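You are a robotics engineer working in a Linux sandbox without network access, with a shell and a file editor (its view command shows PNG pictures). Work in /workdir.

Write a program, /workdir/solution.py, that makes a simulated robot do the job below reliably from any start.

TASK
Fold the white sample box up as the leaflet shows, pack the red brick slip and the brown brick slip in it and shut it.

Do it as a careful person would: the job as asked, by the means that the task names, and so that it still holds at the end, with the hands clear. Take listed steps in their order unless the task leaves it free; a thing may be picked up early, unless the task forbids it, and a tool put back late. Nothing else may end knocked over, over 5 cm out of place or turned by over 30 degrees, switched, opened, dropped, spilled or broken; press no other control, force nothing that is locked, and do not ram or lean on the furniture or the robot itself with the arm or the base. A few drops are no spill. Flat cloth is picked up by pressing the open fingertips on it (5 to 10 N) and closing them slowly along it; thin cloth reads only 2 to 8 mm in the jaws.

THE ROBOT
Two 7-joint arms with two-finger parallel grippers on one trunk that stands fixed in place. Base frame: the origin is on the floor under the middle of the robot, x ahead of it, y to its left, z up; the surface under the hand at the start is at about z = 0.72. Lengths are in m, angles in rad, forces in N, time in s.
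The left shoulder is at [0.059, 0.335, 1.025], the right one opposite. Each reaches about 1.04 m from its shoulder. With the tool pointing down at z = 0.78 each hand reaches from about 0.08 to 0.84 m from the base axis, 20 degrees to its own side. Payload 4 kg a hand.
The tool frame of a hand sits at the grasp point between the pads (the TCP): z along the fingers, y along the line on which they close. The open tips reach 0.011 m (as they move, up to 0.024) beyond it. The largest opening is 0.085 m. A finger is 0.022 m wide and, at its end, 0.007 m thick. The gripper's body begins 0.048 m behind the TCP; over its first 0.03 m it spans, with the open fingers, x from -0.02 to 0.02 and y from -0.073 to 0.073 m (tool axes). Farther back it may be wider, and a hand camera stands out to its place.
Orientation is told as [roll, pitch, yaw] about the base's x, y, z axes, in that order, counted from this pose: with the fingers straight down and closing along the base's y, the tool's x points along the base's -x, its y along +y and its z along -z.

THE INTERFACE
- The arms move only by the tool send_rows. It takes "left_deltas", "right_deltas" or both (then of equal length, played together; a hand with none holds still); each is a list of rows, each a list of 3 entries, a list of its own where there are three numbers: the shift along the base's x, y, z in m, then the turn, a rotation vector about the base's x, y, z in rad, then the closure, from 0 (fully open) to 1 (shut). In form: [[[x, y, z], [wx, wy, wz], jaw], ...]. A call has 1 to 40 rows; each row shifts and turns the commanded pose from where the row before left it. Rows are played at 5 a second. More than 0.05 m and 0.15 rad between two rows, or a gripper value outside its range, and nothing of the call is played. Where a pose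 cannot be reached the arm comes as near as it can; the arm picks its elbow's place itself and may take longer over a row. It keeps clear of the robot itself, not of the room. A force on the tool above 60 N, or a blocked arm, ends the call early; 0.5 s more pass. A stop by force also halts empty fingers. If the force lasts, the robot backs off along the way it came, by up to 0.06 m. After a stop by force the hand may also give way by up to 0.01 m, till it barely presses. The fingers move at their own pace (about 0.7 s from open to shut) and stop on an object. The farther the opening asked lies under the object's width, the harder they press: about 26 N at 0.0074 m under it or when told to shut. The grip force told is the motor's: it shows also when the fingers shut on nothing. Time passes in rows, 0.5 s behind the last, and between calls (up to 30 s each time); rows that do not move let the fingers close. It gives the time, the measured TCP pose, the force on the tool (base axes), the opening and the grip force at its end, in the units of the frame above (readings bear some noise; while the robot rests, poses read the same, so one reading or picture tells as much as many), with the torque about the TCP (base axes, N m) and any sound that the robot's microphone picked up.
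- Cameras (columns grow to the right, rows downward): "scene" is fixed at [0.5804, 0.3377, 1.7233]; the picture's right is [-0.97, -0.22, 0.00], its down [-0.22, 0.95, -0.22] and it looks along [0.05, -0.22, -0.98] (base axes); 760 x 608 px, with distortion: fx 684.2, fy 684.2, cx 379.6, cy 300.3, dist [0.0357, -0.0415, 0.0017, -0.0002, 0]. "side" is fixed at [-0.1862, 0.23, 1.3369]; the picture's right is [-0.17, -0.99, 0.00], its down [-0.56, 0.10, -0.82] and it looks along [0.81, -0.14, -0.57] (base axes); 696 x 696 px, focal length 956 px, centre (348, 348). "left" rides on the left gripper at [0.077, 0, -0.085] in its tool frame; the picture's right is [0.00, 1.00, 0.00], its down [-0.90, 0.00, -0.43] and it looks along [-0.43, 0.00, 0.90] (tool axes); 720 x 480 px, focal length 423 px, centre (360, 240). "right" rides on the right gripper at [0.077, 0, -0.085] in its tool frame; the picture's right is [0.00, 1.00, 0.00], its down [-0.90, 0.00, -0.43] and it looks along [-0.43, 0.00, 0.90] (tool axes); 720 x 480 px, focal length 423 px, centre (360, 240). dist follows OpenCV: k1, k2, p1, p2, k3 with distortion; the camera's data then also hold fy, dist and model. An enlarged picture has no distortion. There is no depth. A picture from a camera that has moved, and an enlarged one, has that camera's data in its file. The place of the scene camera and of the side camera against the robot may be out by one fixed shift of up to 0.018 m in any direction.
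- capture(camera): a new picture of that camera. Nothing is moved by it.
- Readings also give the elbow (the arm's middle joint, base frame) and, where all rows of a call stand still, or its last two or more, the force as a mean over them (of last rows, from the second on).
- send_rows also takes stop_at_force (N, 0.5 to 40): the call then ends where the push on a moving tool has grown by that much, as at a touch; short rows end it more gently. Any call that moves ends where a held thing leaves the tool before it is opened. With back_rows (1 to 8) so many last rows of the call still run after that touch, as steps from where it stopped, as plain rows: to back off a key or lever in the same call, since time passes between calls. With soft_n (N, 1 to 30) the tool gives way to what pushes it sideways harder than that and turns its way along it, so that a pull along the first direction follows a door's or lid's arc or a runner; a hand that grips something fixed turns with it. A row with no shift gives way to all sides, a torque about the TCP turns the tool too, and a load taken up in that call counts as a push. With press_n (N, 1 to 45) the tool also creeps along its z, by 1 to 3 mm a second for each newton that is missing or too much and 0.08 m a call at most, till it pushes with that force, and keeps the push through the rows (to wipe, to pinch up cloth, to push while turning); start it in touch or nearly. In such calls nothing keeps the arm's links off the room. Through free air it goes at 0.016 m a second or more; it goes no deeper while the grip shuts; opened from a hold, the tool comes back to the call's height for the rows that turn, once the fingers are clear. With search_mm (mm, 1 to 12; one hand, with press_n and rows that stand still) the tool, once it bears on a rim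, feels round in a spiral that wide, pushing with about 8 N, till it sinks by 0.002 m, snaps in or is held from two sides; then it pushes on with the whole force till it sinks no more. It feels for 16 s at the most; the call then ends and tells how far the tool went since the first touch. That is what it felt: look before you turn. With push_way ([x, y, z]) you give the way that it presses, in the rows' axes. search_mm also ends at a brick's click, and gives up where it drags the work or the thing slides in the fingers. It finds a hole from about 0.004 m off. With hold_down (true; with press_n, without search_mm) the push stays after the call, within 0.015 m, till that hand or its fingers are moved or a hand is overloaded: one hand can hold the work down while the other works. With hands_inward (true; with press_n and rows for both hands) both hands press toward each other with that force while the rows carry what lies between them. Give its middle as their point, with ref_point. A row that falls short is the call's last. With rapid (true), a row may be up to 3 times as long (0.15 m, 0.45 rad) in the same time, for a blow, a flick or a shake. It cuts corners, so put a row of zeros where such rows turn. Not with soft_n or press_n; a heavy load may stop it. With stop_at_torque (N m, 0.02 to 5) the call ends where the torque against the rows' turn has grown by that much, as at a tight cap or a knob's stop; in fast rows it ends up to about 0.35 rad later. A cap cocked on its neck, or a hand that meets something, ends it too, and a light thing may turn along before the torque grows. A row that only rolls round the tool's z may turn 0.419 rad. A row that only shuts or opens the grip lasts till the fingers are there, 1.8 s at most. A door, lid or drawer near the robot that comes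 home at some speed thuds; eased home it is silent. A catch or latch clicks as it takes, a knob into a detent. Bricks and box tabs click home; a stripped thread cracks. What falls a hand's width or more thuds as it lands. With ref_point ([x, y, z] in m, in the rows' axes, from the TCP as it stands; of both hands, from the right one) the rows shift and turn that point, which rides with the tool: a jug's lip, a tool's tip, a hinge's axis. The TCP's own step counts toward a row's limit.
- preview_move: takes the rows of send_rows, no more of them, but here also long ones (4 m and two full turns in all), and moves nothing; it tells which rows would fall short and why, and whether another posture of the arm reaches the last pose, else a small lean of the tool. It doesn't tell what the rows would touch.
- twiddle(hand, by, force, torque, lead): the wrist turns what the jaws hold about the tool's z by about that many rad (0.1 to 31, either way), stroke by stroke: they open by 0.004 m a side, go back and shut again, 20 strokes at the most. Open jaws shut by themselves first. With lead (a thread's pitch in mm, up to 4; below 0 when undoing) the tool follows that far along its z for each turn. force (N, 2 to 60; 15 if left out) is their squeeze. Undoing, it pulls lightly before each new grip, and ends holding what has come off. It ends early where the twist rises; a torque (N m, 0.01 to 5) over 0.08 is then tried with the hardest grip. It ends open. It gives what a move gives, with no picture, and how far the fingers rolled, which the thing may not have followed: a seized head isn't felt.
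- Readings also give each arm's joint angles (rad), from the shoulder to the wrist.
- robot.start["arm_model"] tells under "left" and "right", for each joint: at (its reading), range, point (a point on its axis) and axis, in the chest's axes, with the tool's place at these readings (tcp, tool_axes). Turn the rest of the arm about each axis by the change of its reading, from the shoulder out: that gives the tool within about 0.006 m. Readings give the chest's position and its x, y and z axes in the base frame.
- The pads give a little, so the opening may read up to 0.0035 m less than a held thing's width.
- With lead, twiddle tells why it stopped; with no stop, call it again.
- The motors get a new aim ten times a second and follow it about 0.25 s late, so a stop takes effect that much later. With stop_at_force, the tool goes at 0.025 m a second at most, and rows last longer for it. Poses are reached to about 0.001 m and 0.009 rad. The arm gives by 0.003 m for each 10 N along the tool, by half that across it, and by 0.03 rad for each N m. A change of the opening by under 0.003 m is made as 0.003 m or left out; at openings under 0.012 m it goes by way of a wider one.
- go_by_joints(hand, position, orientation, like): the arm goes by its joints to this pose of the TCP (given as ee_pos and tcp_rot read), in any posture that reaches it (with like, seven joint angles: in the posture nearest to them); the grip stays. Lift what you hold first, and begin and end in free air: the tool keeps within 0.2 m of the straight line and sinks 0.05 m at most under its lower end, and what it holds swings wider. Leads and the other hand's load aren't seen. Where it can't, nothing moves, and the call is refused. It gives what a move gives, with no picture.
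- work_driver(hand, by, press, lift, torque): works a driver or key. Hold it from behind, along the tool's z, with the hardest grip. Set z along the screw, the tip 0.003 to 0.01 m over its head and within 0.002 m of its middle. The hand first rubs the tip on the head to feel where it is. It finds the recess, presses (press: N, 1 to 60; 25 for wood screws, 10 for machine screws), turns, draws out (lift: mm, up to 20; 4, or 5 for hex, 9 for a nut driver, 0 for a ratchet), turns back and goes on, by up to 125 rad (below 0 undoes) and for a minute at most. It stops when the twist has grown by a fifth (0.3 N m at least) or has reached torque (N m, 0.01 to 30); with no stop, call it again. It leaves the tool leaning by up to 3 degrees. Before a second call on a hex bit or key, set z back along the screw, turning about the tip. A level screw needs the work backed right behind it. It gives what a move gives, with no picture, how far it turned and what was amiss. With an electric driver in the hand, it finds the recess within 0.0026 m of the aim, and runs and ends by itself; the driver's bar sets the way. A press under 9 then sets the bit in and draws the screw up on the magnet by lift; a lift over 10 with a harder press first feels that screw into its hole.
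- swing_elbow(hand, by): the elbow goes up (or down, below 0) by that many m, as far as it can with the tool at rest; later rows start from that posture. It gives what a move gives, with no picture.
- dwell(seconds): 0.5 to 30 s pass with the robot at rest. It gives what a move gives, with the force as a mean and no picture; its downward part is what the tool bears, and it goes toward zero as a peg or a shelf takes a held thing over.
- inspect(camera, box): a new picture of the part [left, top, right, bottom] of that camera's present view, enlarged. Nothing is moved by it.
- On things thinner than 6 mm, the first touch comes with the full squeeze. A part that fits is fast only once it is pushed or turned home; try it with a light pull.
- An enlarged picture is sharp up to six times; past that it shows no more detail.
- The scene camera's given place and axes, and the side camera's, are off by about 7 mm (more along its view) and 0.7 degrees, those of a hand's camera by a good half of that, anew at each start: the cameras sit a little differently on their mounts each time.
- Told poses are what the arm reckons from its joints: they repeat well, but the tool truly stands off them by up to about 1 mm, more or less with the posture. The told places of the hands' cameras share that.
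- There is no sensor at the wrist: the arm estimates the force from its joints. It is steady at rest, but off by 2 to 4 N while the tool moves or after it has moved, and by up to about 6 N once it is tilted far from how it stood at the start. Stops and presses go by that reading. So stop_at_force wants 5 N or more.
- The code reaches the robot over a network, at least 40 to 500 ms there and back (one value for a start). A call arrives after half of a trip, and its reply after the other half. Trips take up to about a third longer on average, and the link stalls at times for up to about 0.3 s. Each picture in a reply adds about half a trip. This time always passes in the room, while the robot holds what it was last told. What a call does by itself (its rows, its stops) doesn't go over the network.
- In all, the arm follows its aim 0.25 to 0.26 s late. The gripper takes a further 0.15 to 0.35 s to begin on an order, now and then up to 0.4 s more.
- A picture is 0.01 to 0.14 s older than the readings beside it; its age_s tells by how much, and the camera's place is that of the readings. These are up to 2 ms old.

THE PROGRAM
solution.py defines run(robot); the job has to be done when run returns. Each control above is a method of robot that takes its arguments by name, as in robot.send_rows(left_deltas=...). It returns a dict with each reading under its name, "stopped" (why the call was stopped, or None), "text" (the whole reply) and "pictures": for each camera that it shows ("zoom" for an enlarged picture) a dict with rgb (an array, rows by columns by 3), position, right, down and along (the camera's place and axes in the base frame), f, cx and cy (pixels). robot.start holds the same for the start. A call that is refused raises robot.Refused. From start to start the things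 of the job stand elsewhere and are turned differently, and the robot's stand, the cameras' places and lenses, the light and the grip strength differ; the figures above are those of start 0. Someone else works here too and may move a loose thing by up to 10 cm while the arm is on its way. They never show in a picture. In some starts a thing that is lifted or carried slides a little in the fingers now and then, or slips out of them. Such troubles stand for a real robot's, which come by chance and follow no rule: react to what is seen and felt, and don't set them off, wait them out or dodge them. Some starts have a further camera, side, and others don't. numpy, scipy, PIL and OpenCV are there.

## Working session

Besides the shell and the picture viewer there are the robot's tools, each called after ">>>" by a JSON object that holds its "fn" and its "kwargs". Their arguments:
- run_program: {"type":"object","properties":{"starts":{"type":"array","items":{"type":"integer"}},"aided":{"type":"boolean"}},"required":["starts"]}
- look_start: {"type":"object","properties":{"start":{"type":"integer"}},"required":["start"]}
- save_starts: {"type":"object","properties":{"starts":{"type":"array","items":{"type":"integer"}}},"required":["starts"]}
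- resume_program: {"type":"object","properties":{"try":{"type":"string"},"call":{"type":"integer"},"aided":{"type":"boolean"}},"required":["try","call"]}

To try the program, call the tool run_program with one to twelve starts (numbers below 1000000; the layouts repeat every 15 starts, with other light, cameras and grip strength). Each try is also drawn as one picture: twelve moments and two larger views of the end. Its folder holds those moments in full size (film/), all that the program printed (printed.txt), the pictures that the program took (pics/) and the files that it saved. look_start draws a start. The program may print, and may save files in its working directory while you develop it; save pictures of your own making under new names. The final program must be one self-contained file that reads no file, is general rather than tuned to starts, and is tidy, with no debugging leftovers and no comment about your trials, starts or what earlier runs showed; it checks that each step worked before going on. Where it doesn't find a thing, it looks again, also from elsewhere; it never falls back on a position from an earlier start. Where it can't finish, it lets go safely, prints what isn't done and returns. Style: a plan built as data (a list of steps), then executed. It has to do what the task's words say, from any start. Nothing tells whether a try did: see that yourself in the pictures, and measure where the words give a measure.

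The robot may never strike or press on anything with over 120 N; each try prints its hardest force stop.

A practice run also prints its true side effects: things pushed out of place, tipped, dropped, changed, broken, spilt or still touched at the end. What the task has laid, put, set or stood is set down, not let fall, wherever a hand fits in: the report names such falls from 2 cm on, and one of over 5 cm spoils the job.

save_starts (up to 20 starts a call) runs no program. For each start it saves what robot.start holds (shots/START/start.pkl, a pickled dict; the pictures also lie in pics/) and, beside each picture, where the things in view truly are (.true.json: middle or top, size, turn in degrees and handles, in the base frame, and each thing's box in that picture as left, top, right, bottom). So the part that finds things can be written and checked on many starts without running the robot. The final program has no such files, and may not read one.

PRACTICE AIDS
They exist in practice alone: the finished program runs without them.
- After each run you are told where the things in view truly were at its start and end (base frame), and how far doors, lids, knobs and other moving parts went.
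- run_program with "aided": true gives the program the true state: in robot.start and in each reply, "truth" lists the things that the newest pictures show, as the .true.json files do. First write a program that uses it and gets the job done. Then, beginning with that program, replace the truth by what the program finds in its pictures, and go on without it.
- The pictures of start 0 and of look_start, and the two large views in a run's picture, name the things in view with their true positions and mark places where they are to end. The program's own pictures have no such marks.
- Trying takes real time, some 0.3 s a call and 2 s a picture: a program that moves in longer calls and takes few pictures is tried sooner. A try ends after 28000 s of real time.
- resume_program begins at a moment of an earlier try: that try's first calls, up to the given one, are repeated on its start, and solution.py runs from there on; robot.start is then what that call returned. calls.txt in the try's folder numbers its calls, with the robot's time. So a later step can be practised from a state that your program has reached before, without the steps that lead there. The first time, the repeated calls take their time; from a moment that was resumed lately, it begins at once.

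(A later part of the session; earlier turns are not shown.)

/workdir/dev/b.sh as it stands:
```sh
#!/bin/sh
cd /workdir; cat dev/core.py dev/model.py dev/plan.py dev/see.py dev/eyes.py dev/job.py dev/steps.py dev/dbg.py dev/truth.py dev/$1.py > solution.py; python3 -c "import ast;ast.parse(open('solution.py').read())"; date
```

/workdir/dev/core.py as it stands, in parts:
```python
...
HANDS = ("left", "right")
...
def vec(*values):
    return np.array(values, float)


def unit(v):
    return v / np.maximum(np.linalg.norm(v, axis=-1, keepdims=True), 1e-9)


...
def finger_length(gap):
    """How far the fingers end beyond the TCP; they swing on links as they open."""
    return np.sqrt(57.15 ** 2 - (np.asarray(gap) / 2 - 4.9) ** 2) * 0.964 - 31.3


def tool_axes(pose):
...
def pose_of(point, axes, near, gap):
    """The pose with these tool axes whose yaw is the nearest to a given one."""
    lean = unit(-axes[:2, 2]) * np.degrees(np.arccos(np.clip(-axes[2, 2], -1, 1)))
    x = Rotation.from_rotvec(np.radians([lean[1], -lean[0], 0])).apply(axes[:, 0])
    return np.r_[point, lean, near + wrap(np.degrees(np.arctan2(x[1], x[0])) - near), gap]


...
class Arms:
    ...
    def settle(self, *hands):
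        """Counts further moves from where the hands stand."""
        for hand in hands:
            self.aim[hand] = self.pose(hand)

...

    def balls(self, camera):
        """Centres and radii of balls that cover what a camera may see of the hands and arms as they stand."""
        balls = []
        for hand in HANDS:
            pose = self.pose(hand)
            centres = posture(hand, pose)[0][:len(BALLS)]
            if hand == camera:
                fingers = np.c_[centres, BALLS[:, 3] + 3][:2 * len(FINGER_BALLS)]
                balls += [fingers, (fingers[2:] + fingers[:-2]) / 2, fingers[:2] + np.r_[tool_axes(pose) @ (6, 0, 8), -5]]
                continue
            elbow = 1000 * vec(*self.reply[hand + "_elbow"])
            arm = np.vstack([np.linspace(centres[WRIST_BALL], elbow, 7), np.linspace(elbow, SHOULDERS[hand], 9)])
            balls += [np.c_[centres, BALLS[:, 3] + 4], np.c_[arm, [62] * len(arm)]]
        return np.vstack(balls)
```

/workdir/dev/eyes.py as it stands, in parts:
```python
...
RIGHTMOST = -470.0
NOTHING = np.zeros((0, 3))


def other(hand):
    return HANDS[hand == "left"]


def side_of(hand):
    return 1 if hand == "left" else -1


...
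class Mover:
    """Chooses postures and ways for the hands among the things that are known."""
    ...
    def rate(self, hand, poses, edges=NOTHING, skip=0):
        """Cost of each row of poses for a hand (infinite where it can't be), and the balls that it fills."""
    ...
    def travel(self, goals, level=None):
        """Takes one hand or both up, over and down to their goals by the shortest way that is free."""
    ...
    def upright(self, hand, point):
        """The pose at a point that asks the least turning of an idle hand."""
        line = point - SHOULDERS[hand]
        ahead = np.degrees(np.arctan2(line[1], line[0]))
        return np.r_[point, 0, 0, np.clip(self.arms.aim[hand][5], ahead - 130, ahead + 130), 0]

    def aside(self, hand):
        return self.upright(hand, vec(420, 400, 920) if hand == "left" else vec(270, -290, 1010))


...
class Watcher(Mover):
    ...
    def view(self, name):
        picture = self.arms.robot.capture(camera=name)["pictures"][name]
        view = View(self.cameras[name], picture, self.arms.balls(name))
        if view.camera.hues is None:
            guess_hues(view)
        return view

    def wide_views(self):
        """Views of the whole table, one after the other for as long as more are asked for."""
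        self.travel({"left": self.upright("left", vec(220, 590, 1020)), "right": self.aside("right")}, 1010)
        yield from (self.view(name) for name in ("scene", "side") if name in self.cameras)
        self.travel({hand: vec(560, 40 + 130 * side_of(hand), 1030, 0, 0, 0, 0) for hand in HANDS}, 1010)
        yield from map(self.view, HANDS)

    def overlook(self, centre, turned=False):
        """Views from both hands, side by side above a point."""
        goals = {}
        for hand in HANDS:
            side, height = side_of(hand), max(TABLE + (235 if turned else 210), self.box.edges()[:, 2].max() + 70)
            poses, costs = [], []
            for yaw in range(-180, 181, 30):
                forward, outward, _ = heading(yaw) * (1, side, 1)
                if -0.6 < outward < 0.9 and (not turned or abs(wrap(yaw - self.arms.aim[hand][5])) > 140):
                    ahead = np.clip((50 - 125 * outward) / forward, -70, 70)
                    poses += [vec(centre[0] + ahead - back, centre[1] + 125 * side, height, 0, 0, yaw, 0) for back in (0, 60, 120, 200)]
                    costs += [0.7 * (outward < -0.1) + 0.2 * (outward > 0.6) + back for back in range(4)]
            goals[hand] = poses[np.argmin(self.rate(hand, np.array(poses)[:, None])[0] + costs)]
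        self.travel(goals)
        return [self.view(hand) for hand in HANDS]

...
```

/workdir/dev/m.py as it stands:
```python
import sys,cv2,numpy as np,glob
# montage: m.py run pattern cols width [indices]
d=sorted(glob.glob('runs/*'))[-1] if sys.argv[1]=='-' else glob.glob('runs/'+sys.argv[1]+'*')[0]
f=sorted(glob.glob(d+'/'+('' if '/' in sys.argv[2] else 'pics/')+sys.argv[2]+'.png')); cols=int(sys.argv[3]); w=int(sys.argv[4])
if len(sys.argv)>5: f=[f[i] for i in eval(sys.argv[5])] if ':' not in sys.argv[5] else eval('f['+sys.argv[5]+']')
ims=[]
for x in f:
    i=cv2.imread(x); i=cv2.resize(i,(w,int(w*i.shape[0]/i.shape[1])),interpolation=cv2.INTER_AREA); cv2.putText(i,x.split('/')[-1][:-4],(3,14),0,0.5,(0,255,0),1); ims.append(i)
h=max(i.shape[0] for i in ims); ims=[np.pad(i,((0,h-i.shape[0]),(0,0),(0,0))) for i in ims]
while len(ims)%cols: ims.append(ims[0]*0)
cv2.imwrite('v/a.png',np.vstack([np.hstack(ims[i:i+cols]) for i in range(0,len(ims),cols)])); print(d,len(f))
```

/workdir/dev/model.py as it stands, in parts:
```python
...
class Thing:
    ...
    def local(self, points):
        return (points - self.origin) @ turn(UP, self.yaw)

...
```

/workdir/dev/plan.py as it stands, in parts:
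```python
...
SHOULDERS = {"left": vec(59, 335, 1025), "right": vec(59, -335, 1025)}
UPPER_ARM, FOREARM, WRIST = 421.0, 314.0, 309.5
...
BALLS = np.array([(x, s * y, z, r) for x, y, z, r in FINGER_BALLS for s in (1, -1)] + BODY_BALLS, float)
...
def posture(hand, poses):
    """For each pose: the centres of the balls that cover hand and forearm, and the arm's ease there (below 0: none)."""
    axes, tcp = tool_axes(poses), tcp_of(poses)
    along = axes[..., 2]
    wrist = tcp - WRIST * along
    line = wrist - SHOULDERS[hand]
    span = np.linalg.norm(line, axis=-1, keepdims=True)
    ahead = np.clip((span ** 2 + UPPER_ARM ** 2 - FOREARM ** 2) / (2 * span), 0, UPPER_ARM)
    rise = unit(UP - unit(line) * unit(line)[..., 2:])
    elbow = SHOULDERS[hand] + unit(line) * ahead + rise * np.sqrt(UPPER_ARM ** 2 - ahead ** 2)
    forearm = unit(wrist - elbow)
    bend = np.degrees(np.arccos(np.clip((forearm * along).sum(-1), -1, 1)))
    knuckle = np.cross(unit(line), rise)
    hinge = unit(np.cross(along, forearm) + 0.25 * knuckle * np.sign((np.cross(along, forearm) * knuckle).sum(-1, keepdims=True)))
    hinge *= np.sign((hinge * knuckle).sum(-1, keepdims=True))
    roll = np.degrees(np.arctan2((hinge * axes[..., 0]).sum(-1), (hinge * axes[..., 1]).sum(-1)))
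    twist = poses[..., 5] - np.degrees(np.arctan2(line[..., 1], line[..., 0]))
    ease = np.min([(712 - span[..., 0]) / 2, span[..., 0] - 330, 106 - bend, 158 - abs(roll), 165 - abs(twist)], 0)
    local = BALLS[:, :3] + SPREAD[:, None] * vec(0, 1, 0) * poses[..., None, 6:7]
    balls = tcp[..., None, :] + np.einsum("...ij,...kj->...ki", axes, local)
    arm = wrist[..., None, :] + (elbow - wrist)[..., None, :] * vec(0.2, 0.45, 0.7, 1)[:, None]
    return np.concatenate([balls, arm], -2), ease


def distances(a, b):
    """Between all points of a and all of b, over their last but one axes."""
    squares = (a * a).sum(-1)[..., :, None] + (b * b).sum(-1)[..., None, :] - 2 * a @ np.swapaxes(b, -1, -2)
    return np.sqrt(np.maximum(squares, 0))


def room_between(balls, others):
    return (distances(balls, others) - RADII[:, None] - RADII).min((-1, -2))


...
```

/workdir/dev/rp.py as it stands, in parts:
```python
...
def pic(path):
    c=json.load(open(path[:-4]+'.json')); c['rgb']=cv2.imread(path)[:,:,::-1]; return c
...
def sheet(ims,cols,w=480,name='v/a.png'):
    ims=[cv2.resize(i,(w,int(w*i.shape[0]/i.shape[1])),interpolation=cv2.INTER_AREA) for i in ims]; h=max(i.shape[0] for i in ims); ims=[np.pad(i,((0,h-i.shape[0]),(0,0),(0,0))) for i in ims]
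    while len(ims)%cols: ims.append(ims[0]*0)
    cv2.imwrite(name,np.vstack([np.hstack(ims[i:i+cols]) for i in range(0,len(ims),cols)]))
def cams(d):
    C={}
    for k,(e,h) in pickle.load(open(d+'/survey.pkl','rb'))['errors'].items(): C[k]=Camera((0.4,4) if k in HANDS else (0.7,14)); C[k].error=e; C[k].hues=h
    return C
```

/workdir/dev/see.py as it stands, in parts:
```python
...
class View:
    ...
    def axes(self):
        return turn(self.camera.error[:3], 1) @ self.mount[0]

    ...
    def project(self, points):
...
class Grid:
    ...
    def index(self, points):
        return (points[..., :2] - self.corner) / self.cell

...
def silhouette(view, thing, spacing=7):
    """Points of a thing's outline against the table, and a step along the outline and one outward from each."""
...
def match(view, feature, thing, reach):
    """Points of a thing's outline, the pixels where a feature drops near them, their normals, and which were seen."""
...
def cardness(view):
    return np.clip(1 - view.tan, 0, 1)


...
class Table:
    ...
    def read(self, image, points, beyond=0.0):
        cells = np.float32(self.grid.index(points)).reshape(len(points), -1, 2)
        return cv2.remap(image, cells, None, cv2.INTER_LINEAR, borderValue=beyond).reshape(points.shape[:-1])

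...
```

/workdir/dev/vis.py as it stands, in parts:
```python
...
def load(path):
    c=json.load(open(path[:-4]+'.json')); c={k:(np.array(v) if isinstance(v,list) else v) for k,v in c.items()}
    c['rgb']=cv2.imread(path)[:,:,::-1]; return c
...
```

>>> {"fn": "resume_program", "kwargs": {"try": "056_start4", "call": 53}}

```text
start 4: the program ran to its end; ended at 136 s after 4 calls; force stops 0; side effects: none; picture: runs/057_start4/film.png
truly, at the start (base frame, m): white sample box middle [0.55, 0.057, 0.721], turned -53.0 degrees; red brick slip middle [0.37, -0.039, 0.73], turned 128.0 degrees; white sample box inside top [0.551, 0.058, 0.723], turned -53.0 degrees; brown brick slip middle [0.505, -0.145, 0.73], turned -18.0 degrees; white sample box left back ear middle [0.564, 0.194, 0.721], turned to 0.0 degrees (shut 90.0, open 0.0); white sample box left side middle [0.489, 0.138, 0.721], turned to 0.0 degrees (shut 90.0, open 0.0); white sample box back wall middle [0.625, 0.113, 0.721], turned to -0.0 degrees (shut 90.0, open 0.0); white sample box left lid wing middle [0.643, 0.241, 0.721], turned to 0.0 degrees (shut 90.0, open 0.0); white sample box left front ear middle [0.413, 0.081, 0.721], turned to 0.0 degrees (shut 90.0, open 0.0); white sample box right front ear middle [0.534, -0.08, 0.721], turned to 0.0 degrees (shut 90.0, open 0.0); white sample box lid middle [0.696, 0.167, 0.721], turned to 0.0 degrees (shut 90.0, open 0.0); white sample box front wall middle [0.475, 0.001, 0.721], turned to -0.0 degrees (shut 90.0, open 0.0); white sample box wall top middle [0.457, -0.013, 0.721], turned to 0.0 degrees (shut 90.0, open 0.0); white sample box inner wall middle [0.438, -0.026, 0.721], turned to 0.0 degrees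 (shut 90.0, open 0.0); white sample box right back ear middle [0.685, 0.032, 0.721], turned to 0.0 degrees (shut 90.0, open 0.0); white sample box right side middle [0.611, -0.024, 0.721], turned to 0.0 degrees (shut 90.0, open 0.0)
truly, at the end (base frame, m): white sample box middle [0.548, 0.058, 0.722], turned -53.0 degrees; red brick slip middle [0.522, -0.232, 0.73], turned 159.0 degrees; white sample box inside top [0.55, 0.059, 0.723], turned -53.0 degrees; brown brick slip middle [0.505, -0.145, 0.73], turned -18.0 degrees; white sample box right front ear middle [0.536, -0.075, 0.738], turned to -39.1 degrees (shut 90.0, open 0.0); white sample box left back ear middle [0.561, 0.189, 0.739], turned to -36.8 degrees (shut 90.0, open 0.0); white sample box left lid wing middle [0.642, 0.242, 0.722], turned to 0.0 degrees (shut 90.0, open 0.0); white sample box inner wall middle [0.437, -0.025, 0.722], turned to -0.0 degrees (shut 90.0, open 0.0); white sample box left side middle [0.498, 0.125, 0.741], turned to 82.4 degrees (shut 90.0, open 0.0); white sample box wall top middle [0.455, -0.012, 0.722], turned to -0.0 degrees (shut 90.0, open 0.0); white sample box right side middle [0.599, -0.01, 0.741], turned to 81.2 degrees (shut 90.0, open 0.0); white sample box front wall middle [0.473, 0.002, 0.722], turned to 0.1 degrees (shut 90.0, open 0.0)
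truly, parts that move: white sample box left back ear turns from 90 (shut) to 0 (open) degrees: 0 at the start, -72.2 to 0.1 on the way, -36.8 at the end; white sample box left side turns from 90 (shut) to 0 (open) degrees: 0 at the start, 0 to 160.3 on the way, 82.4 at the end; white sample box back wall turns from 90 (shut) to 0 (open) degrees: -0 at the start, -0 to 0.4 on the way, 0 at the end; white sample box left lid wing turns from 90 (shut) to 0 (open) degrees: 0 at the start, 0 to 0 on the way, 0 at the end; white sample box left front ear turns from 90 (shut) to 0 (open) degrees: 0 at the start, -72.2 to 0 on the way, -36.8 at the end; white sample box right front ear turns from 90 (shut) to 0 (open) degrees: 0 at the start, -78.9 to 0 on the way, -39.1 at the end; white sample box lid turns from 90 (shut) to 0 (open) degrees: 0 at the start, 0 to 0 on the way, -0 at the end; white sample box front wall turns from 90 (shut) to 0 (open) degrees: -0 at the start, -0 to 0.1 on the way, 0.1 at the end
start t=117.8 None ('left', [0.635, 0.196, 0.954], [-9.0, 53.0, -56.0, 60.0, -139.0, -85.0, 23.0]) ('right', [0.551, -0.054, 0.954], [23.0, 39.0, -13.0, 68.0, 9.0, 74.0, -65.0])
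    ['taken']
go t=121.0 None ('left', [0.52, 0.36, 1.091], [-40.0, 33.0, -67.0, 72.0, -150.0, -93.0, 39.0]) ('right', [0.48, -0.299, 1.04], [-4.0, 16.0, -10.0, 89.0, 3.0, 75.0, -37.0])
    ["left joints allow a turn about the tool's z of: [2.793, -4.014]", "right joints allow a turn about the tool's z of: [2.618, -4.712]"]
{'stopped': None, 'text': 'left hand would fall short: row 3 (row 3: joint 5, 7 at its end (1 is at the shoulder); short by 0.001 m and 0.384 rad; another posture of the arm reaches the last pose)', 'left hand would fall short': 'row 3 (row 3: joint 5, 7 at its end (1 is at the shoulder); short by 0.001 m and 0.384 rad; another posture of the arm reaches the last pose)'}
joints t=135.4 None ('left', [0.52, 0.36, 1.091], [-15.0, 21.0, -16.0, 73.0, 6.0, 87.0, -120.0]) ('right', [0.48, -0.299, 1.041], [-4.0, 16.0, -10.0, 88.0, 3.0, 75.0, -37.0])
    []
swing t=136.4 None ('left', [0.52, 0.36, 1.091], [-15.0, 21.0, -16.0, 73.0, 6.0, 87.0, -120.0]) ('right', [0.48, -0.299, 1.041], [-4.0, 16.0, -10.0, 88.0, 3.0, 75.0, -37.0])
    ['right hand out of reach, approached as far as the arm can: row 1']
```

>>> {"fn": "resume_program", "kwargs": {"try": "056_start2", "call": 34}}

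```text
start 2: the program ran to its end; ended at 83 s after 4 calls; force stops 0; side effects: none; picture: runs/058_start2/film.png
truly, at the start (base frame, m): white sample box middle [0.596, 0.158, 0.721], turned -73.0 degrees; red brick slip middle [0.381, -0.023, 0.73], turned 143.0 degrees; white sample box inside top [0.598, 0.158, 0.723], turned -73.0 degrees; brown brick slip middle [0.522, -0.074, 0.73], turned 40.0 degrees; white sample box left side middle [0.566, 0.254, 0.721], turned to 0.0 degrees (shut 90.0, open 0.0); white sample box left front ear middle [0.475, 0.225, 0.721], turned to 0.0 degrees (shut 90.0, open 0.0); white sample box left back ear middle [0.654, 0.282, 0.721], turned to 0.0 degrees (shut 90.0, open 0.0); white sample box front wall middle [0.506, 0.129, 0.721], turned to -0.0 degrees (shut 90.0, open 0.0); white sample box left lid wing middle [0.745, 0.3, 0.721], turned to 0.0 degrees (shut 90.0, open 0.0); white sample box wall top middle [0.485, 0.123, 0.721], turned to 0.0 degrees (shut 90.0, open 0.0); white sample box back wall middle [0.685, 0.186, 0.721], turned to -0.0 degrees (shut 90.0, open 0.0); white sample box inner wall middle [0.463, 0.116, 0.721], turned to 0.0 degrees (shut 90.0, open 0.0); white sample box right front ear middle [0.536, 0.033, 0.721], turned to 0.0 degrees (shut 90.0, open 0.0); leaflet middle [0.806, -0.144, 0.853], turned -134.0 degrees; white sample box lid middle [0.77, 0.212, 0.721], turned to 0.0 degrees (shut 90.0, open 0.0); white sample box right side middle [0.626, 0.061, 0.721], turned to 0.0 degrees (shut 90.0, open 0.0)
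truly, at the end (base frame, m): white sample box middle [0.595, 0.157, 0.721], turned -73.0 degrees; red brick slip middle [0.381, -0.023, 0.73], turned 143.0 degrees; white sample box inside top [0.597, 0.158, 0.723], turned -73.0 degrees; brown brick slip middle [0.522, -0.074, 0.73], turned 40.0 degrees; white sample box left side middle [0.57, 0.238, 0.741], turned to 82.9 degrees (shut 90.0, open 0.0); white sample box left front ear middle [0.48, 0.225, 0.739], turned to -37.2 degrees (shut 90.0, open 0.0); white sample box left back ear middle [0.651, 0.277, 0.739], turned to -37.2 degrees (shut 90.0, open 0.0); leaflet middle [0.806, -0.144, 0.853], turned -134.0 degrees; white sample box front wall middle [0.506, 0.129, 0.722], turned to 0.0 degrees (shut 90.0, open 0.0); white sample box left lid wing middle [0.744, 0.3, 0.722], turned to -0.0 degrees (shut 90.0, open 0.0); white sample box back wall middle [0.685, 0.185, 0.722], turned to 0.0 degrees (shut 90.0, open 0.0); white sample box wall top middle [0.484, 0.123, 0.722], turned to -0.0 degrees (shut 90.0, open 0.0); white sample box inner wall middle [0.462, 0.116, 0.722], turned to -0.0 degrees (shut 90.0, open 0.0)
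truly, parts that move: white sample box left side turns from 90 (shut) to 0 (open) degrees: 0 at the start, 0 to 160.8 on the way, 82.9 at the end; white sample box left front ear turns from 90 (shut) to 0 (open) degrees: 0 at the start, -74.9 to 0 on the way, -37.2 at the end; white sample box left back ear turns from 90 (shut) to 0 (open) degrees: 0 at the start, -74.9 to 0.1 on the way, -37.2 at the end; white sample box front wall turns from 90 (shut) to 0 (open) degrees: -0 at the start, -0 to -0 on the way, 0 at the end; white sample box left lid wing turns from 90 (shut) to 0 (open) degrees: 0 at the start, 0 to 0 on the way, -0 at the end; white sample box wall top turns from 90 (shut) to 0 (open) degrees: 0 at the start, 0 to 0 on the way, -0 at the end; white sample box back wall turns from 90 (shut) to 0 (open) degrees: -0 at the start, -0 to 0.3 on the way, 0 at the end; white sample box inner wall turns from 90 (shut) to 0 (open) degrees: 0 at the start, 0 to 0 on the way, -0 at the end
start t=70.8 None ('left', [0.685, 0.291, 0.953], [163.0, -56.0, 124.0, 51.0, 44.0, 89.0, -143.0]) ('right', [0.544, 0.042, 0.953], [42.0, 46.0, 11.0, 55.0, -8.0, 80.0, -93.0])
    ['taken']
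go t=74.7 None ('left', [0.52, 0.361, 1.09], [135.0, -32.0, 111.0, 75.0, 30.0, 92.0, -140.0]) ('right', [0.479, -0.3, 1.04], [16.0, 16.0, 17.0, 89.0, -5.0, 75.0, -59.0])
    ["left joints allow a turn about the tool's z of: [5.934, -0.873]", "right joints allow a turn about the tool's z of: [2.967, -4.363]"]
{'stopped': None, 'text': 'left hand would fall short: row 1, 2, 3 (row 1: joint 3, 7 at its end (1 is at the shoulder); short by 0.001 m and 0.436 rad; another posture of the arm reaches the last pose)', 'left hand would fall short': 'row 1, 2, 3 (row 1: joint 3, 7 at its end (1 is at the shoulder); short by 0.001 m and 0.436 rad; another posture of the arm reaches the last pose)'}
joints t=82.1 None ('left', [0.52, 0.36, 1.09], [-14.0, 21.0, -16.0, 73.0, 6.0, 87.0, -120.0]) ('right', [0.479, -0.3, 1.04], [16.0, 16.0, 17.0, 89.0, -5.0, 75.0, -59.0])
    []
swing t=83.0 None ('left', [0.52, 0.36, 1.09], [-14.0, 21.0, -16.0, 73.0, 6.0, 87.0, -120.0]) ('right', [0.479, -0.3, 1.04], [16.0, 16.0, 17.0, 89.0, -5.0, 75.0, -59.0])
    ['right hand out of reach, approached as far as the arm can: row 1']
```

```bash
cd /workdir; cp dev/job.py dev/job_056.bak; python3 - <<'E'
import re
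p=open('dev/plan.py').read()
old=p[p.index("    forearm = unit(wrist - elbow)"):p.index("    local = BALLS")]
new='''    forearm, knuckle = unit(wrist - elbow), np.cross(unit(line), rise)
    hinge = np.cross(along, forearm)
    pitch = (hinge * knuckle).sum(-1, keepdims=True)
    bend = np.degrees(np.arctan2(pitch[..., 0], (forearm * along).sum(-1)))
    hinge = hinge * np.sign(pitch) + 0.25 * knuckle
    roll = np.degrees(np.arctan2((hinge * axes[..., 0]).sum(-1), (hinge * axes[..., 1]).sum(-1)))
    twist = poses[..., 5] - np.degrees(np.arctan2(line[..., 1], line[..., 0]))
    stoop = np.degrees(np.arccos(unit(line)[..., 2]) - np.arccos(ahead[..., 0] / UPPER_ARM))
    limits = [(712 - span[..., 0]) / 2, span[..., 0] - 330, 104 - bend, 158 - abs(roll), 165 - abs(twist), 1.5 * (stoop - 6)]
    ease = np.min(limits + [np.maximum(bend / 1.4, 0.1)], 0)
'''
p=p.replace(old,new)
p=p.replace('''and the arm's ease there (below 0: none)."""''','''and the arm's ease there (below 0: none).

    An arm lacks ease near the ends of its joints, and where the upper arm stands upright or the wrist is straight.
    """''')
open('dev/plan.py','w').write(p)
e=open('dev/eyes.py').read()
e=e.replace('''    def aside(self, hand):
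        return self.upright(hand, vec(420, 400, 920) if hand == "left" else vec(270, -290, 1010))
''','''    def aside(self, hand, way):
        """Where a hand waits while the other goes along a way."""
        poses = np.array([self.upright(hand, vec(*place)) for place in WAITING[hand]])[:, None]
        cost, balls = self.rate(hand, poses)
        room = room_between(balls, posture(other(hand), np.reshape(way, (-1, 7)))[0]).min(1)
        return poses[np.argmin(cost - np.minimum(room, 80) / 10), 0]

    def unwind(self):
        """Brings an arm whose shoulder or wrist has turned over back into its usual posture."""
        for hand in HANDS:
            joints = np.degrees(self.arms.reply[hand + "_joint angles"])
            if min(joints[1], joints[5]) < 0 or abs(joints[2]) > 75:
                self.travel({h: self.upright(h, vec(520, 80 + 300 * side_of(h), 1070)) for h in HANDS})
                self.arms.straighten(hand)
''')
e=e.replace('NOTHING = np.zeros((0, 3))','''NOTHING = np.zeros((0, 3))
WAITING = {"left": [(480, 580, 1020), (450, 440, 920), (370, 420, 880)],
           "right": [(490, -330, 1010), (390, -350, 900), (400, -390, 820)]}''')
e=e.replace('''        self.travel({"left": self.upright("left", vec(220, 590, 1020)), "right": self.aside("right")}, 1010)''','''        self.travel({hand: self.upright(hand, vec(*WAITING[hand][0])) for hand in HANDS}, 1010)''')
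e=e.replace('''        self.travel(goals)
        return [self.view(hand) for hand in HANDS]''','''        self.travel(goals)
        return [self.view(hand) for hand in HANDS]''')
open('dev/eyes.py','w').write(e)
c=open('dev/core.py').read()
c=c.replace('''    def balls(self, camera):''','''    def straighten(self, hand):
        """Takes the arm of an upright hand by its joints to the posture with the elbow on top."""
        line = self.aim[hand][:3] - SHOULDERS[hand]
        side, ahead = side_of(hand), np.degrees(np.arctan2(line[1], line[0]))
        like = np.radians([-side * ahead, 30, 0, 70, 0, 80, side * (ahead - self.aim[hand][5])])
        self.reply = self.robot.go_by_joints(hand=hand, position=list(self.reply[hand + "_ee_pos"]),
                                             orientation=list(self.reply[hand + "_tcp_rot"]), like=like.tolist())
        self.settle(hand)

    def balls(self, camera):''')
open('dev/core.py','w').write(c)
E
ls runs/056_start4/pics | head -30 | tr '\n' ' '; ls runs/055_start5 runs/055_start5/pics; python3 -c "
import pickle
D=pickle.load(open('runs/056_start4/data.pkl','rb'))
print([(d['kind'],d['call'],d['cams']) for d in D])"; ls runs/056_start4/pics/*.png | xargs -n1 basename | tr '\n' ' '; cat runs/056_start4/pics/003_left.json | head -c 900
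```

```text
000_left.json 000_left.png 000_right.json 000_right.png 000_scene.json 000_scene.png 000_side.json 000_side.png 002_scene.json 002_scene.png 005_left.json 005_left.png 006_right.json 006_right.png 009_left.json 009_left.png 010_right.json 010_right.png 013_right.json 013_right.png 023_left.json 023_left.png 024_right.json 024_right.png 036_left.json 036_left.png 037_right.json 037_right.png 039_right.json 039_right.png runs/055_start5:
calls.txt
film
film.png
joints.txt
log.txt
pics
printed.txt
solution.py
survey.pkl

runs/055_start5/pics:
000_left.json
000_left.png
000_right.json
000_right.png
000_scene.json
000_scene.png
000_side.json
000_side.png
002_scene.json
002_scene.png
005_left.json
005_left.png
006_right.json
006_right.png
009_left.json
009_left.png
010_right.json
010_right.png
[('verify', 19, ['left', 'right']), ('look', 29, ['left', 'right']), ('verify', 32, ['right', 'left']), ('look', 42, ['left', 'right']), ('verify', 45, ['right', 'left']), ('look', 53, ['left', 'right']), ('verify', 56, ['right', 'left']), ('look', 64, ['left', 'right']), ('verify', 67, ['left', 'right']), ('look', 75, ['left', 'right']), ('verify', 78, ['left', 'right']), ('look', 85, ['left', 'right']), ('verify', 88, ['left', 'right']), ('look', 96, ['left', 'right']), ('verify', 99, ['right', 'left']), ('look', 112, ['left', 'right']), ('verify', 115, ['right', 'left']), ('look', 131, ['left', 'right']), ('verify', 134, ['right', 'left']), ('look', 148, ['left', 'right']), ('look', 158, ['left', 'right']), ('look', 168, ['left', 'right']), ('look', 177, ['left', 'right']), ('look', 188, ['left', 'right']), ('look', 194, ['left', 'right'])]
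000_left.png 000_right.png 000_scene.png 000_side.png 002_scene.png 005_left.png 006_right.png 009_left.png 010_right.png 013_right.png 023_left.png 024_right.png 036_left.png 037_right.png 039_right.png 040_left.png 053_left.png 054_right.png 057_right.png 058_left.png 067_left.png 068_right.png 070_right.png 071_left.png 080_left.png 081_right.png 084_left.png 085_right.png 094_left.png 095_right.png 097_left.png 098_right.png 105_left.png 106_right.png 109_left.png 110_right.png 118_left.png 119_right.png 121_right.png 122_left.png 137_left.png 138_right.png 140_right.png 141_left.png 158_left.png 159_right.png 162_right.png 163_left.png 177_left.png 178_right.png 181_right.png 188_left.png 189_right.png 191_right.png 199_left.png 200_right.png 202_left.png 209_left.png 210_right.png 212_left.png 214_left.png 221_left.png 222_right.png 227_left.png 228_right.png cat: runs/056_start4/pics/003_left.json: No such file or directory
```

```bash
cd /workdir; cat >> dev/rp.py <<'E'
def captures(d):
    calls=[int(l.split()[0]) for l in open(d+'/calls.txt') if l.strip().endswith('capture')]
    files=[f for f in sorted(glob.glob(d+'/pics/*.png')) if not f.split('/')[-1].startswith('000')]
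    assert len(calls)==len(files),(len(calls),len(files)); return dict(zip(calls,files))
def looks(d,C=None):
    C=C or cams(d); F=captures(d)
    for e in pickle.load(open(d+'/data.pkl','rb')):
        n=len(e['cams']); e['files']=[F[e['call']-n+1+i] for i in range(n)]
        e['pics']=[pic(f) for f in e['files']]; e['views']=[View(C[k],p,e['balls'][k]) for k,p in zip(e['cams'],e['pics'])]; e['true']=Box(*e['truth']); yield e
E
python3 dev/m.py 056_start4 "*" 3 640 "[4,5,6,7,8,9]"; head -5 runs/056_start4/log.txt | cut -c1-250; cat runs/056_start4/pics/005_left.json
```

```text
runs/056_start4 6
== find the things (call 0)
 #3 t=11 travel:793 l[-67,147,211] F[1,-1,-1] w0 r[56,-103,209] F[0,-2,0] w0 room 77
 #6 t=18 travel:793 l[-141,50,233] F[0,0,-0] w0 r[90,-59,235] F[0,-3,-0] w0 room 50
SURVEY t=18 box[550,57,-53] err[0.5,1.9] 0.2  red[-30,-199] e5 brown[134,-155] e5
  cams scene[-1.6,0.2,0.0,10.7,13.6,-12.3] right[0.9,-0.4,1.0,-6.6,-4.5,-5.2] left[-0.1,0.1,-0.0,0.1,4.0,9.7] side[0.0,0.0,0.0,0.0,0.0,0.0]
{"position": [0.7192, 0.1935, 1.0397], "right": [-0.0006, -1.0, -0.0024], "down": [-0.9047, -0.0005, 0.4261], "along": [-0.4261, 0.0025, -0.9047], "f": 423.2, "cx": 360.0, "cy": 240.0, "age_s": 0.049}
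```

View /workdir/v/a.png

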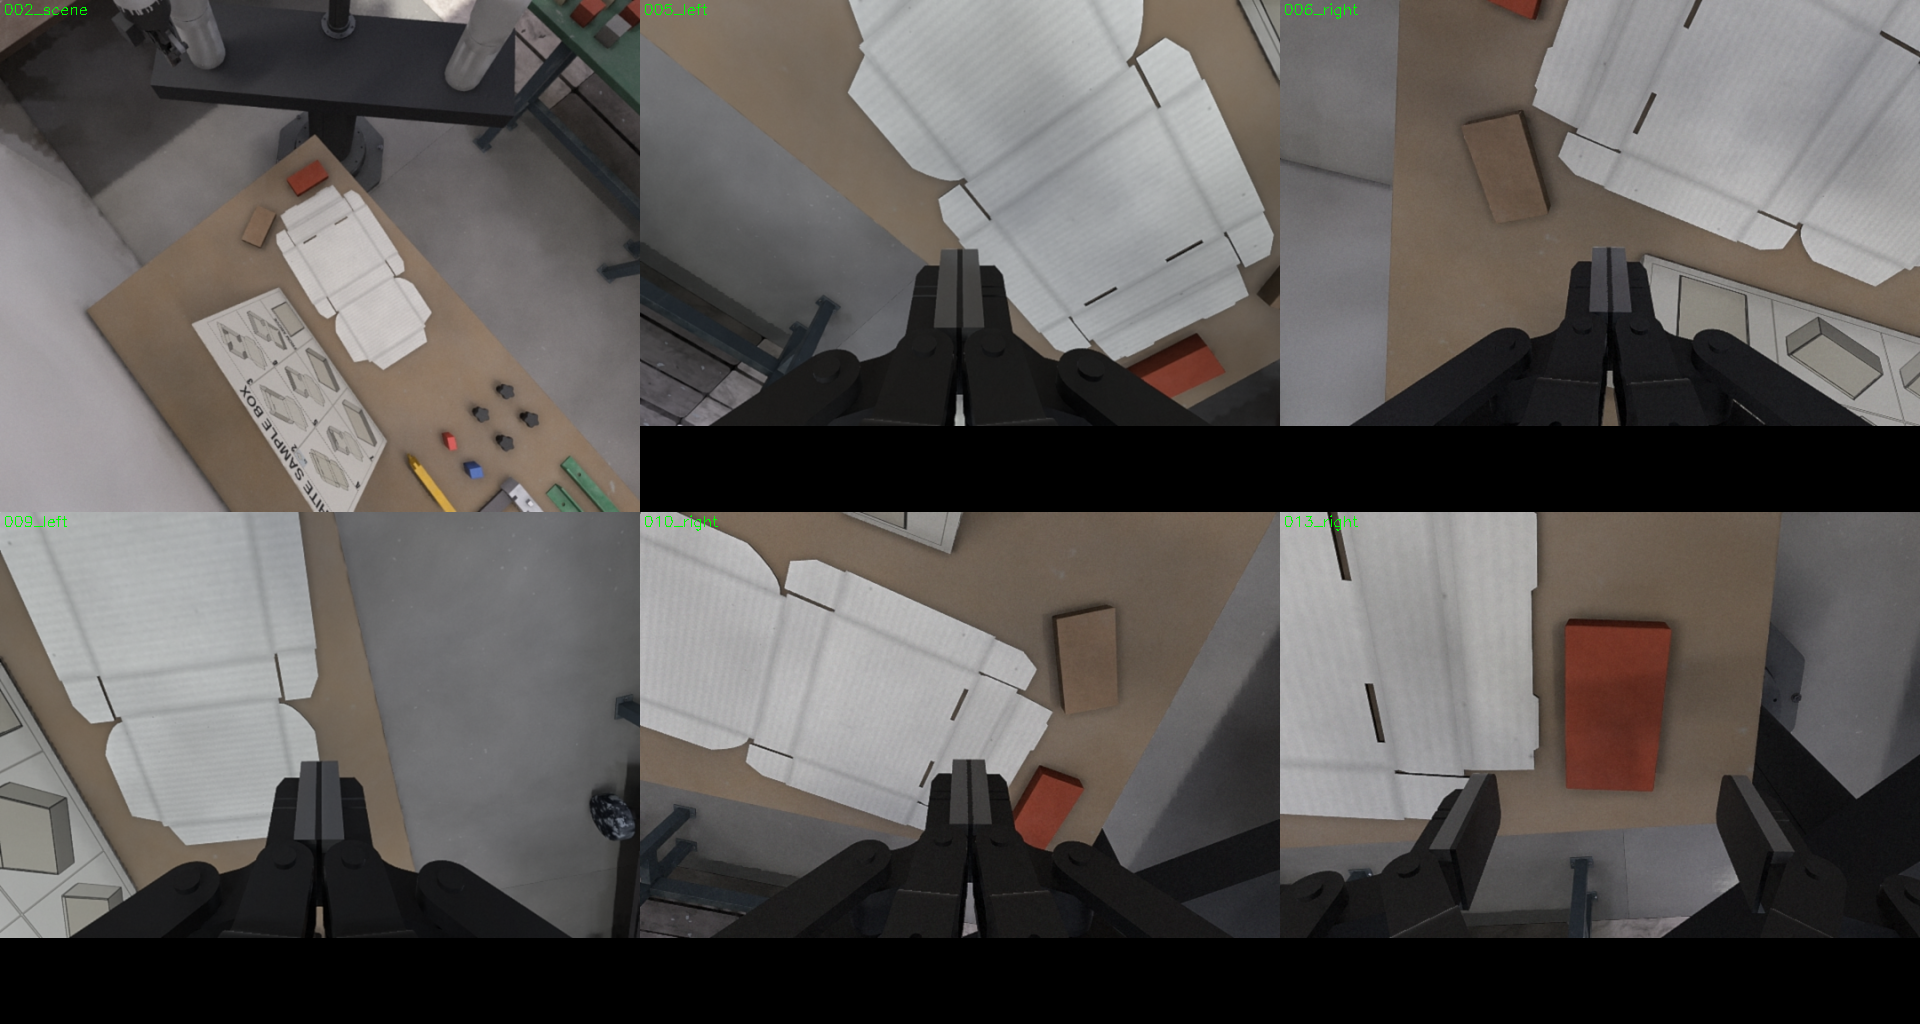

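```bash
cd /workdir; cat > dev/c1.py <<'E'
exec(open('dev/rp.py').read())
np.set_printoptions(precision=2,suppress=True,linewidth=170)
def own(name):
    # balls in camera frame are the same for all views: rebuild from picture
    return None
def tool_of(p):
    A=np.array([p[k] for k in('right','down','along')]); M=np.array([[0,1,0],[-.9047,0,-.4261],[-.4261,0,.9047]])
    R=A.T@M; tcp=1000*np.array(p['position'])-R@vec(77,0,-85); return pose_of(tcp+R[:,2]*finger_length(0),R,0,0)
def handballs(poses,camera):
    balls=[]
    for hand,pose in poses.items():
        centres=posture(hand,pose)[0][:len(BALLS)]
        if hand==camera:
            f=np.c_[centres,BALLS[:,3]+3][:10]; balls+=[f,(f[2:]+f[:-2])/2,f[:2]+np.r_[tool_axes(pose)@(6,0,8),-5]]
        else: balls+=[np.c_[centres,BALLS[:,3]+4]]
    return np.vstack(balls)
def survey_views(d,C):
    fs=sorted(glob.glob(d+'/pics/*.png')); fs=[f for f in fs if '/000' not in f][:5]; P=[pic(f) for f in fs]; V=[]
    for i in(1,3):
        poses={h:tool_of(P[i+k]) for k,h in enumerate(HANDS)}
        V+=[View(C[h],P[i+k],handballs(poses,h)) for k,h in enumerate(HANDS)]
    return V,P[1:],View(C['scene'],P[0]),P[0]
def start_truth(d):
    n=int(d.split('start')[1])
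    T={t['name']:t for f in glob.glob('shots/%d/pics/*.true.json'%(n%15)) for t in json.load(open(f))['things']}; return T
if __name__=='__main__':
  ims=[]
  for d in ['runs/056_start4','runs/056_start2','runs/055_start5','runs/055_start11']:
    C=cams(d); V,P,W,PW=survey_views(d,C); b=start_truth(d)['white sample box']; print(d,b['centre'],b['yaw'])
    t=Box((*(1000*vec(*b['centre'][:2])),TABLE),b['yaw'])
    for c in HANDS: C[c].error=np.zeros(6)
    box,sh=fit(V,cardness,t,(14,8,4,3,3),[C[h] for h in HANDS]); print(' hands only',t.local(box.origin)[:2],box.yaw-t.yaw,sh,C['left'].error,C['right'].error)
    im=np.full((1000,600,3),255,np.uint8); f=lambda q:np.int32(16*(2*q[...,:2]*(1,-1)+(300,620)))
    for s in PANELS.values(): cv2.polylines(im,[f(np.array(s[3],float))],True,(200,200,200),1,cv2.LINE_AA,4)
    for v,col in zip(V,[(255,0,0),(0,0,255),(255,160,0),(0,160,255)]):
        pts,pix,nor,_=match(v,cardness(v),box,4); size=np.linalg.norm(pts-v.eye,axis=1)/v.focal[0]
        m=((pix-v.project(pts))*nor).sum(1)*size; P0,_,A0=silhouette(v,box); aw=A0[distances(pts,P0).argmin(1)]; aw=unit(aw*(1,1,0))
        print('   n',len(m),'mean %.2f sd %.2f'%(np.median(m),m.std()))
        for a,e in zip(box.local(pts),box.local(pts+aw*m[:,None]*8)): cv2.line(im,f(a).tolist(),f(e).tolist(),col,1,cv2.LINE_AA,4)
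    ims.append(im)
  sheet(ims,4,480)
E
OMP_NUM_THREADS=1 python3 dev/c1.py
```

```text
runs/056_start4 [0.55, 0.057, 0.721] -53.0
 hands only [0.48 1.98] 0.2695386998852811 0.958974358974359 [-0.08  0.14  0.02  0.24  4.02  9.84] [ 0.92 -0.43  0.98 -7.19 -4.59 -5.25]
   n 101 mean 0.19 sd 0.48
   n 74 mean 0.21 sd 1.12
   n 93 mean 0.05 sd 0.46
   n 115 mean 0.15 sd 0.44
runs/056_start2 [0.596, 0.158, 0.721] -73.0
 hands only [-1.11  0.3 ] 0.2531475691173313 0.9664268585131894 [ 0.07  0.14 -0.51  2.77 -4.87  5.44] [-0.04  0.05 -0.1   1.64  5.49  1.87]
   n 142 mean 0.03 sd 0.54
   n 99 mean -0.06 sd 0.49
   n 89 mean -0.13 sd 0.73
   n 83 mean -0.08 sd 0.70
runs/055_start5 [0.547, 0.174, 0.721] -63.0
 hands only [-0.49  1.63] 0.34124268571464 0.9878934624697336 [ 0.1  -0.01 -0.41  4.71 -2.39  3.37] [ 0.31 -0.42  0.46 -1.9  -7.04 14.83]
   n 81 mean -0.23 sd 0.48
   n 79 mean -0.20 sd 0.48
   n 131 mean 0.03 sd 0.68
   n 120 mean -0.08 sd 0.53
runs/055_start11 [0.591, 0.161, 0.721] -72.0
 hands only [0.1  0.27] 0.36460472621480733 0.9196891191709845 [ 0.17  0.71 -0.26  0.23 -2.81  0.12] [0.1  0.21 0.32 1.98 0.67 2.26]
   n 71 mean -0.06 sd 0.63
   n 108 mean 0.07 sd 0.79
   n 120 mean 0.07 sd 0.57
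   n 79 mean 0.08 sd 0.89
```

View /workdir/v/a.png

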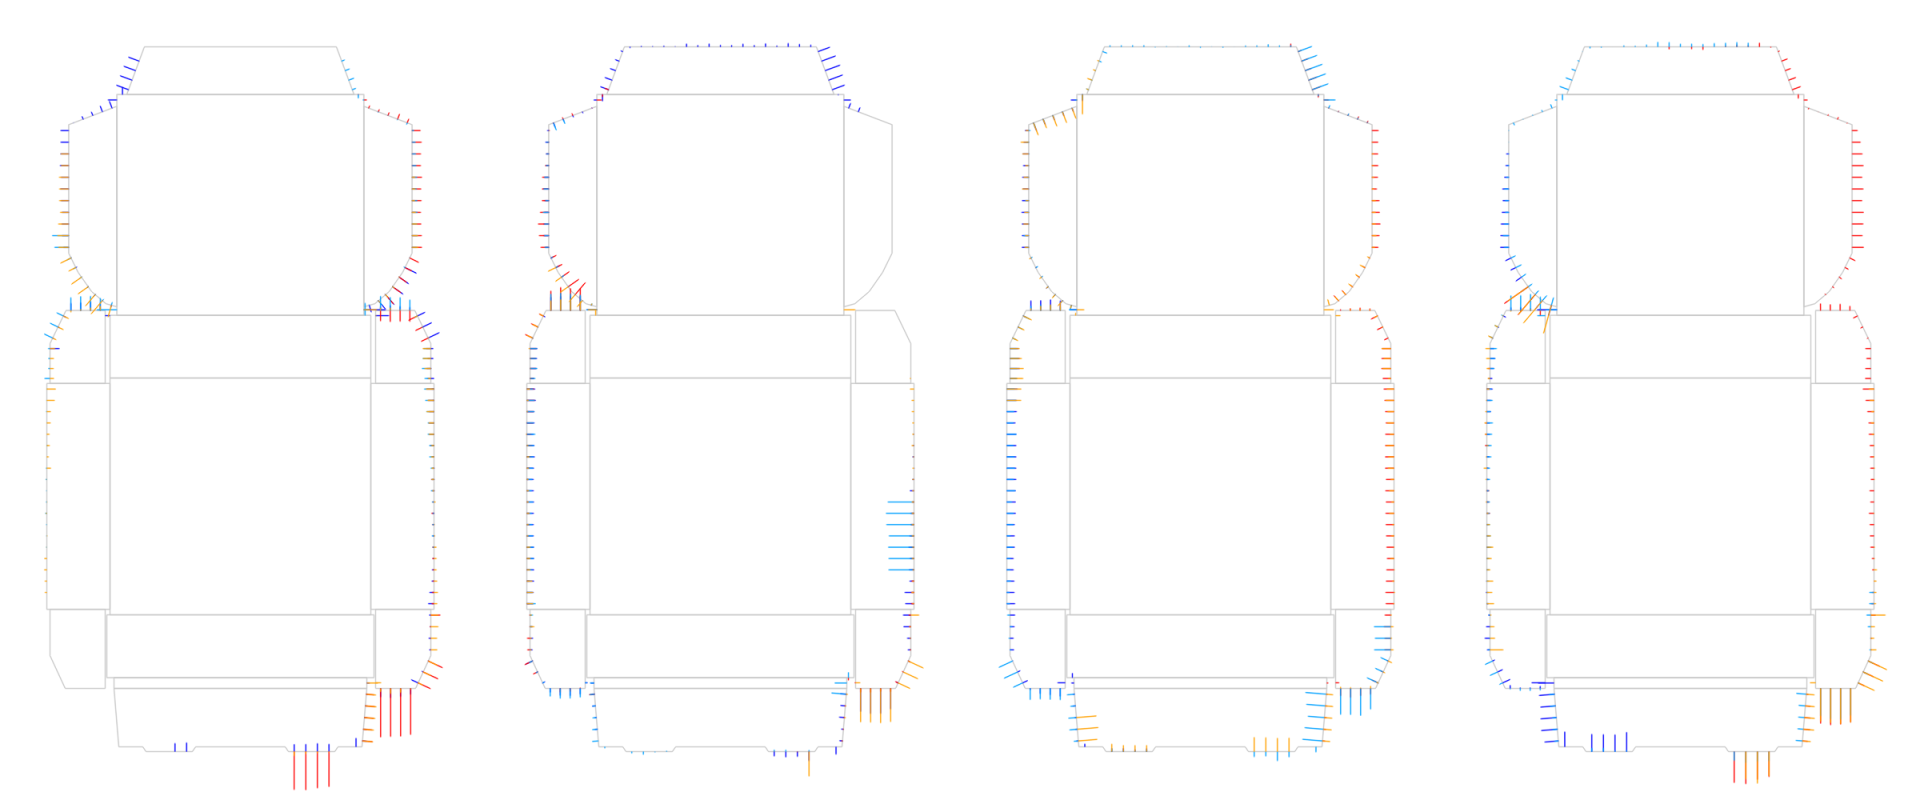

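```bash
cd /workdir; sed -n 84,132p runs/056_start4/log.txt | cut -c1-170; python3 -c "
import pickle
D=pickle.load(open('runs/056_start4/data.pkl','rb'))
print(D[3]['truth'],D[3]['slips'])"
```

```text
LOOK t=177 box[542,52,-54] err[0.8,1.3] 0.3 lbe=-26 red[218,-179] e6 brown[139,-144] e5
== fold the left back ear in (call 85)
  share left [-113,73,11] [13,9,126] hold [25,-20,4] [0,-12,0] room 36
 #86 t=184 travel:793 l[-120,64,95] F[1,0,-0] w0 r[24,-21,96] F[1,-3,0] w0 room 87
 #89 t=186 approach:892 l[-120,64,49] F[1,2,-1] w0 r[25,-20,18] F[0,-3,0] w0 
 #90 t=188 take_hold:930 l[-121,64,13] F[1,0,-1] w0 r[25,-22,3] F[2,1,37] w0 
 #91 t=193 fold_ear:1036 l[-64,48,14] F[1,0,-1] w0 r[25,-20,3] F[2,1,37] w0 
 #92 t=196 fold_ear:1038 l[-75,98,54] F[2,0,-2] w0 r[25,-20,3] F[2,1,37] w0 
 #93 t=197 release:937 l[-75,98,53] F[1,0,-1] w0 r[24,-21,14] F[0,-3,-2] w0 
 #94 t=199 travel:793 l[-59,151,210] F[0,0,-0] w0 r[131,-14,210] F[0,-2,-1] w0 room 84
   share 0.55
LOOK t=199 box[541,52,-54] err[1.6,1.7] 0.5 ls=77 lbe=83 red[218,-179] e7 brown[138,-144] e5
== crease the front (call 96)
  share right [0,-167,0] [-1,-1,36] hold [-15,58,5] [10,6,90] room 43
 #97 t=204 travel:793 l[-15,58,94] F[1,-1,-2] w0 r[-1,-175,95] F[0,-1,0] w0 room 88
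 #100 t=205 approach:892 l[-15,58,16] F[1,0,0] w0 r[-1,-175,12] F[0,-2,0] w0 
 #101 t=207 take_hold:930 l[-15,57,4] F[5,3,33] w0 r[0,-174,0] F[2,-3,9] w0 
 #102 t=209 raise_front:1083 l[-15,59,4] F[4,4,32] w0 r[0,-168,1] F[3,-24,1] w0 
 #103 t=211 raise_front:1091 l[-15,58,3] F[4,5,32] w0 r[0,-161,25] F[2,-21,5] w0 
 #104 t=213 raise_front:1092 l[-15,58,3] F[4,5,33] w0 r[0,-172,1] F[0,-5,7] w0 
 #105 t=220 raise_front:1094 l[-15,59,3] F[3,5,33] w0 r[-1,-121,32] F[-1,-2,1] w0 
 #106 t=224 raise_front:1103 l[-16,59,3] F[3,5,33] w0 r[0,-132,1] F[0,-21,1] w0 
 #107 t=226 raise_front:1104 l[-16,59,3] F[3,6,33] w0 r[0,-115,35] F[1,-15,8] w0 
 #108 t=228 raise_front:1105 l[-16,59,3] F[3,6,33] w0 r[0,-145,62] F[-1,-3,-2] w0 
 #109 t=229 release:937 l[-15,58,16] F[1,1,-2] w0 r[1,-146,61] F[-1,-3,-2] w0 
 #110 t=233 travel:793 l[-109,82,210] F[2,-1,-0] w0 r[130,-14,210] F[0,-3,-1] w0 room 46
   share 0.44
LOOK t=233 box[542,53,-54] err[0.0,0.0] 0.0 fw=21 wt=6 iw=75 red[221,-177] e7 brown[141,-142] e5
== roll the front over the ears and lock it (call 112)
  share right [30,-71,17] [7,-10,-54] hold [-60,-69,48] [-12,17,96] room 37
  share right [30,-71,17] [7,-10,-54] hold [0,45,5] [10,6,30] room 36
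 #113 t=238 travel:793 l[0,45,95] F[1,0,0] w0 r[30,-116,94] F[1,-2,1] w58 room 87
 #116 t=240 approach:892 l[1,46,17] F[1,-1,-1] w0 r[30,-115,58] F[0,-2,0] w58 
 #117 t=242 take_hold:930 l[-1,45,4] F[1,-1,34] w0 r[29,-115,60] F[0,-3,-1] w58 
 #118 t=246 roll_front:1136 l[0,45,4] F[1,-1,34] w0 r[32,-49,56] F[0,-10,-1] w59 
 #119 t=250 roll_front:1138 l[0,45,4] F[1,0,34] w0 r[31,-62,30] F[1,-2,15] w30 
 #120 t=252 release:937 l[-1,45,16] F[1,0,-3] w0 r[30,-62,28] F[1,-2,13] w30 
 #121 t=256 roll_front:1140 l[-1,45,17] F[1,0,-2] w0 r[31,-67,20] F[2,1,30] w16 
 #122 t=260 travel:793 l[-59,-70,55] F[2,0,0] w0 r[29,-78,8] F[2,-3,16] w9 room 26
 #123 t=262 roll_front:1149 l[-63,-64,38] F[2,0,7] w0 r[29,-78,8] F[0,-12,36] w9 
 #124 t=264 roll_front:1149 l[-66,-61,31] F[4,2,2] w0 r[29,-78,8] F[0,-12,36] w9 
 #125 t=265 roll_front:1149 l[-65,-61,29] F[7,2,6] w0 r[29,-78,8] F[-1,-11,36] w9 
 #126 t=268 roll_front:1154 l[-59,-69,92] F[1,0,-2] w0 r[30,-77,53] F[0,-3,-2] w69 
 #127 t=269 let_go:1406 l[-59,-69,92] F[1,0,-2] w0 r[30,-78,53] F[0,-3,0] w82 
 #128 t=271 let_go:1407 l[-59,-69,110] F[1,0,-0] w0 r[30,-77,111] F[1,-2,-1] w82 
 #129 t=273 travel:793 l[-60,150,210] F[2,1,-1] w0 r[92,-66,210] F[0,-2,-1] w0 room 24
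   share 0.65
LOOK t=273 box[536,51,-54] err[1.0,2.4] 0.9 rs=86 ls=83 rfe=84 fw=51 wt=33 red[219,-176] e7 brown[140,-139] e6
== roll the front over the ears and lock it (call 131)
(array([549.,  58., 720.]), -53.0, {'floor': 0.0, 'right side': 85.6, 'left side': 82.4, 'right front ear': -39.0, 'left front ear': -36.8, 'right back ear': -39.0, 'left back ear': -36.8, 'front wall': 0.0, 'wall top': -0.0, 'inner wall': -0.0, 'back wall': 0.0, 'lid': -0.0, 'right lid wing': -0.0, 'left lid wing': -0.0, 'lid flap': -0.0}) {'red': {'name': 'red brick slip', 'centre': [0.522, -0.232, 0.73], 'size': [0.092, 0.05, 0.02], 'yaw': 159.0, 'tilt': 0, 'foot_top_z': [0.72, 0.74]}, 'brown': {'name': 'brown brick slip', 'centre': [0.505, -0.145, 0.73], 'size': [0.092, 0.05, 0.02], 'yaw': -18.0, 'tilt': 0, 'foot_top_z': [0.72, 0.74]}}
```

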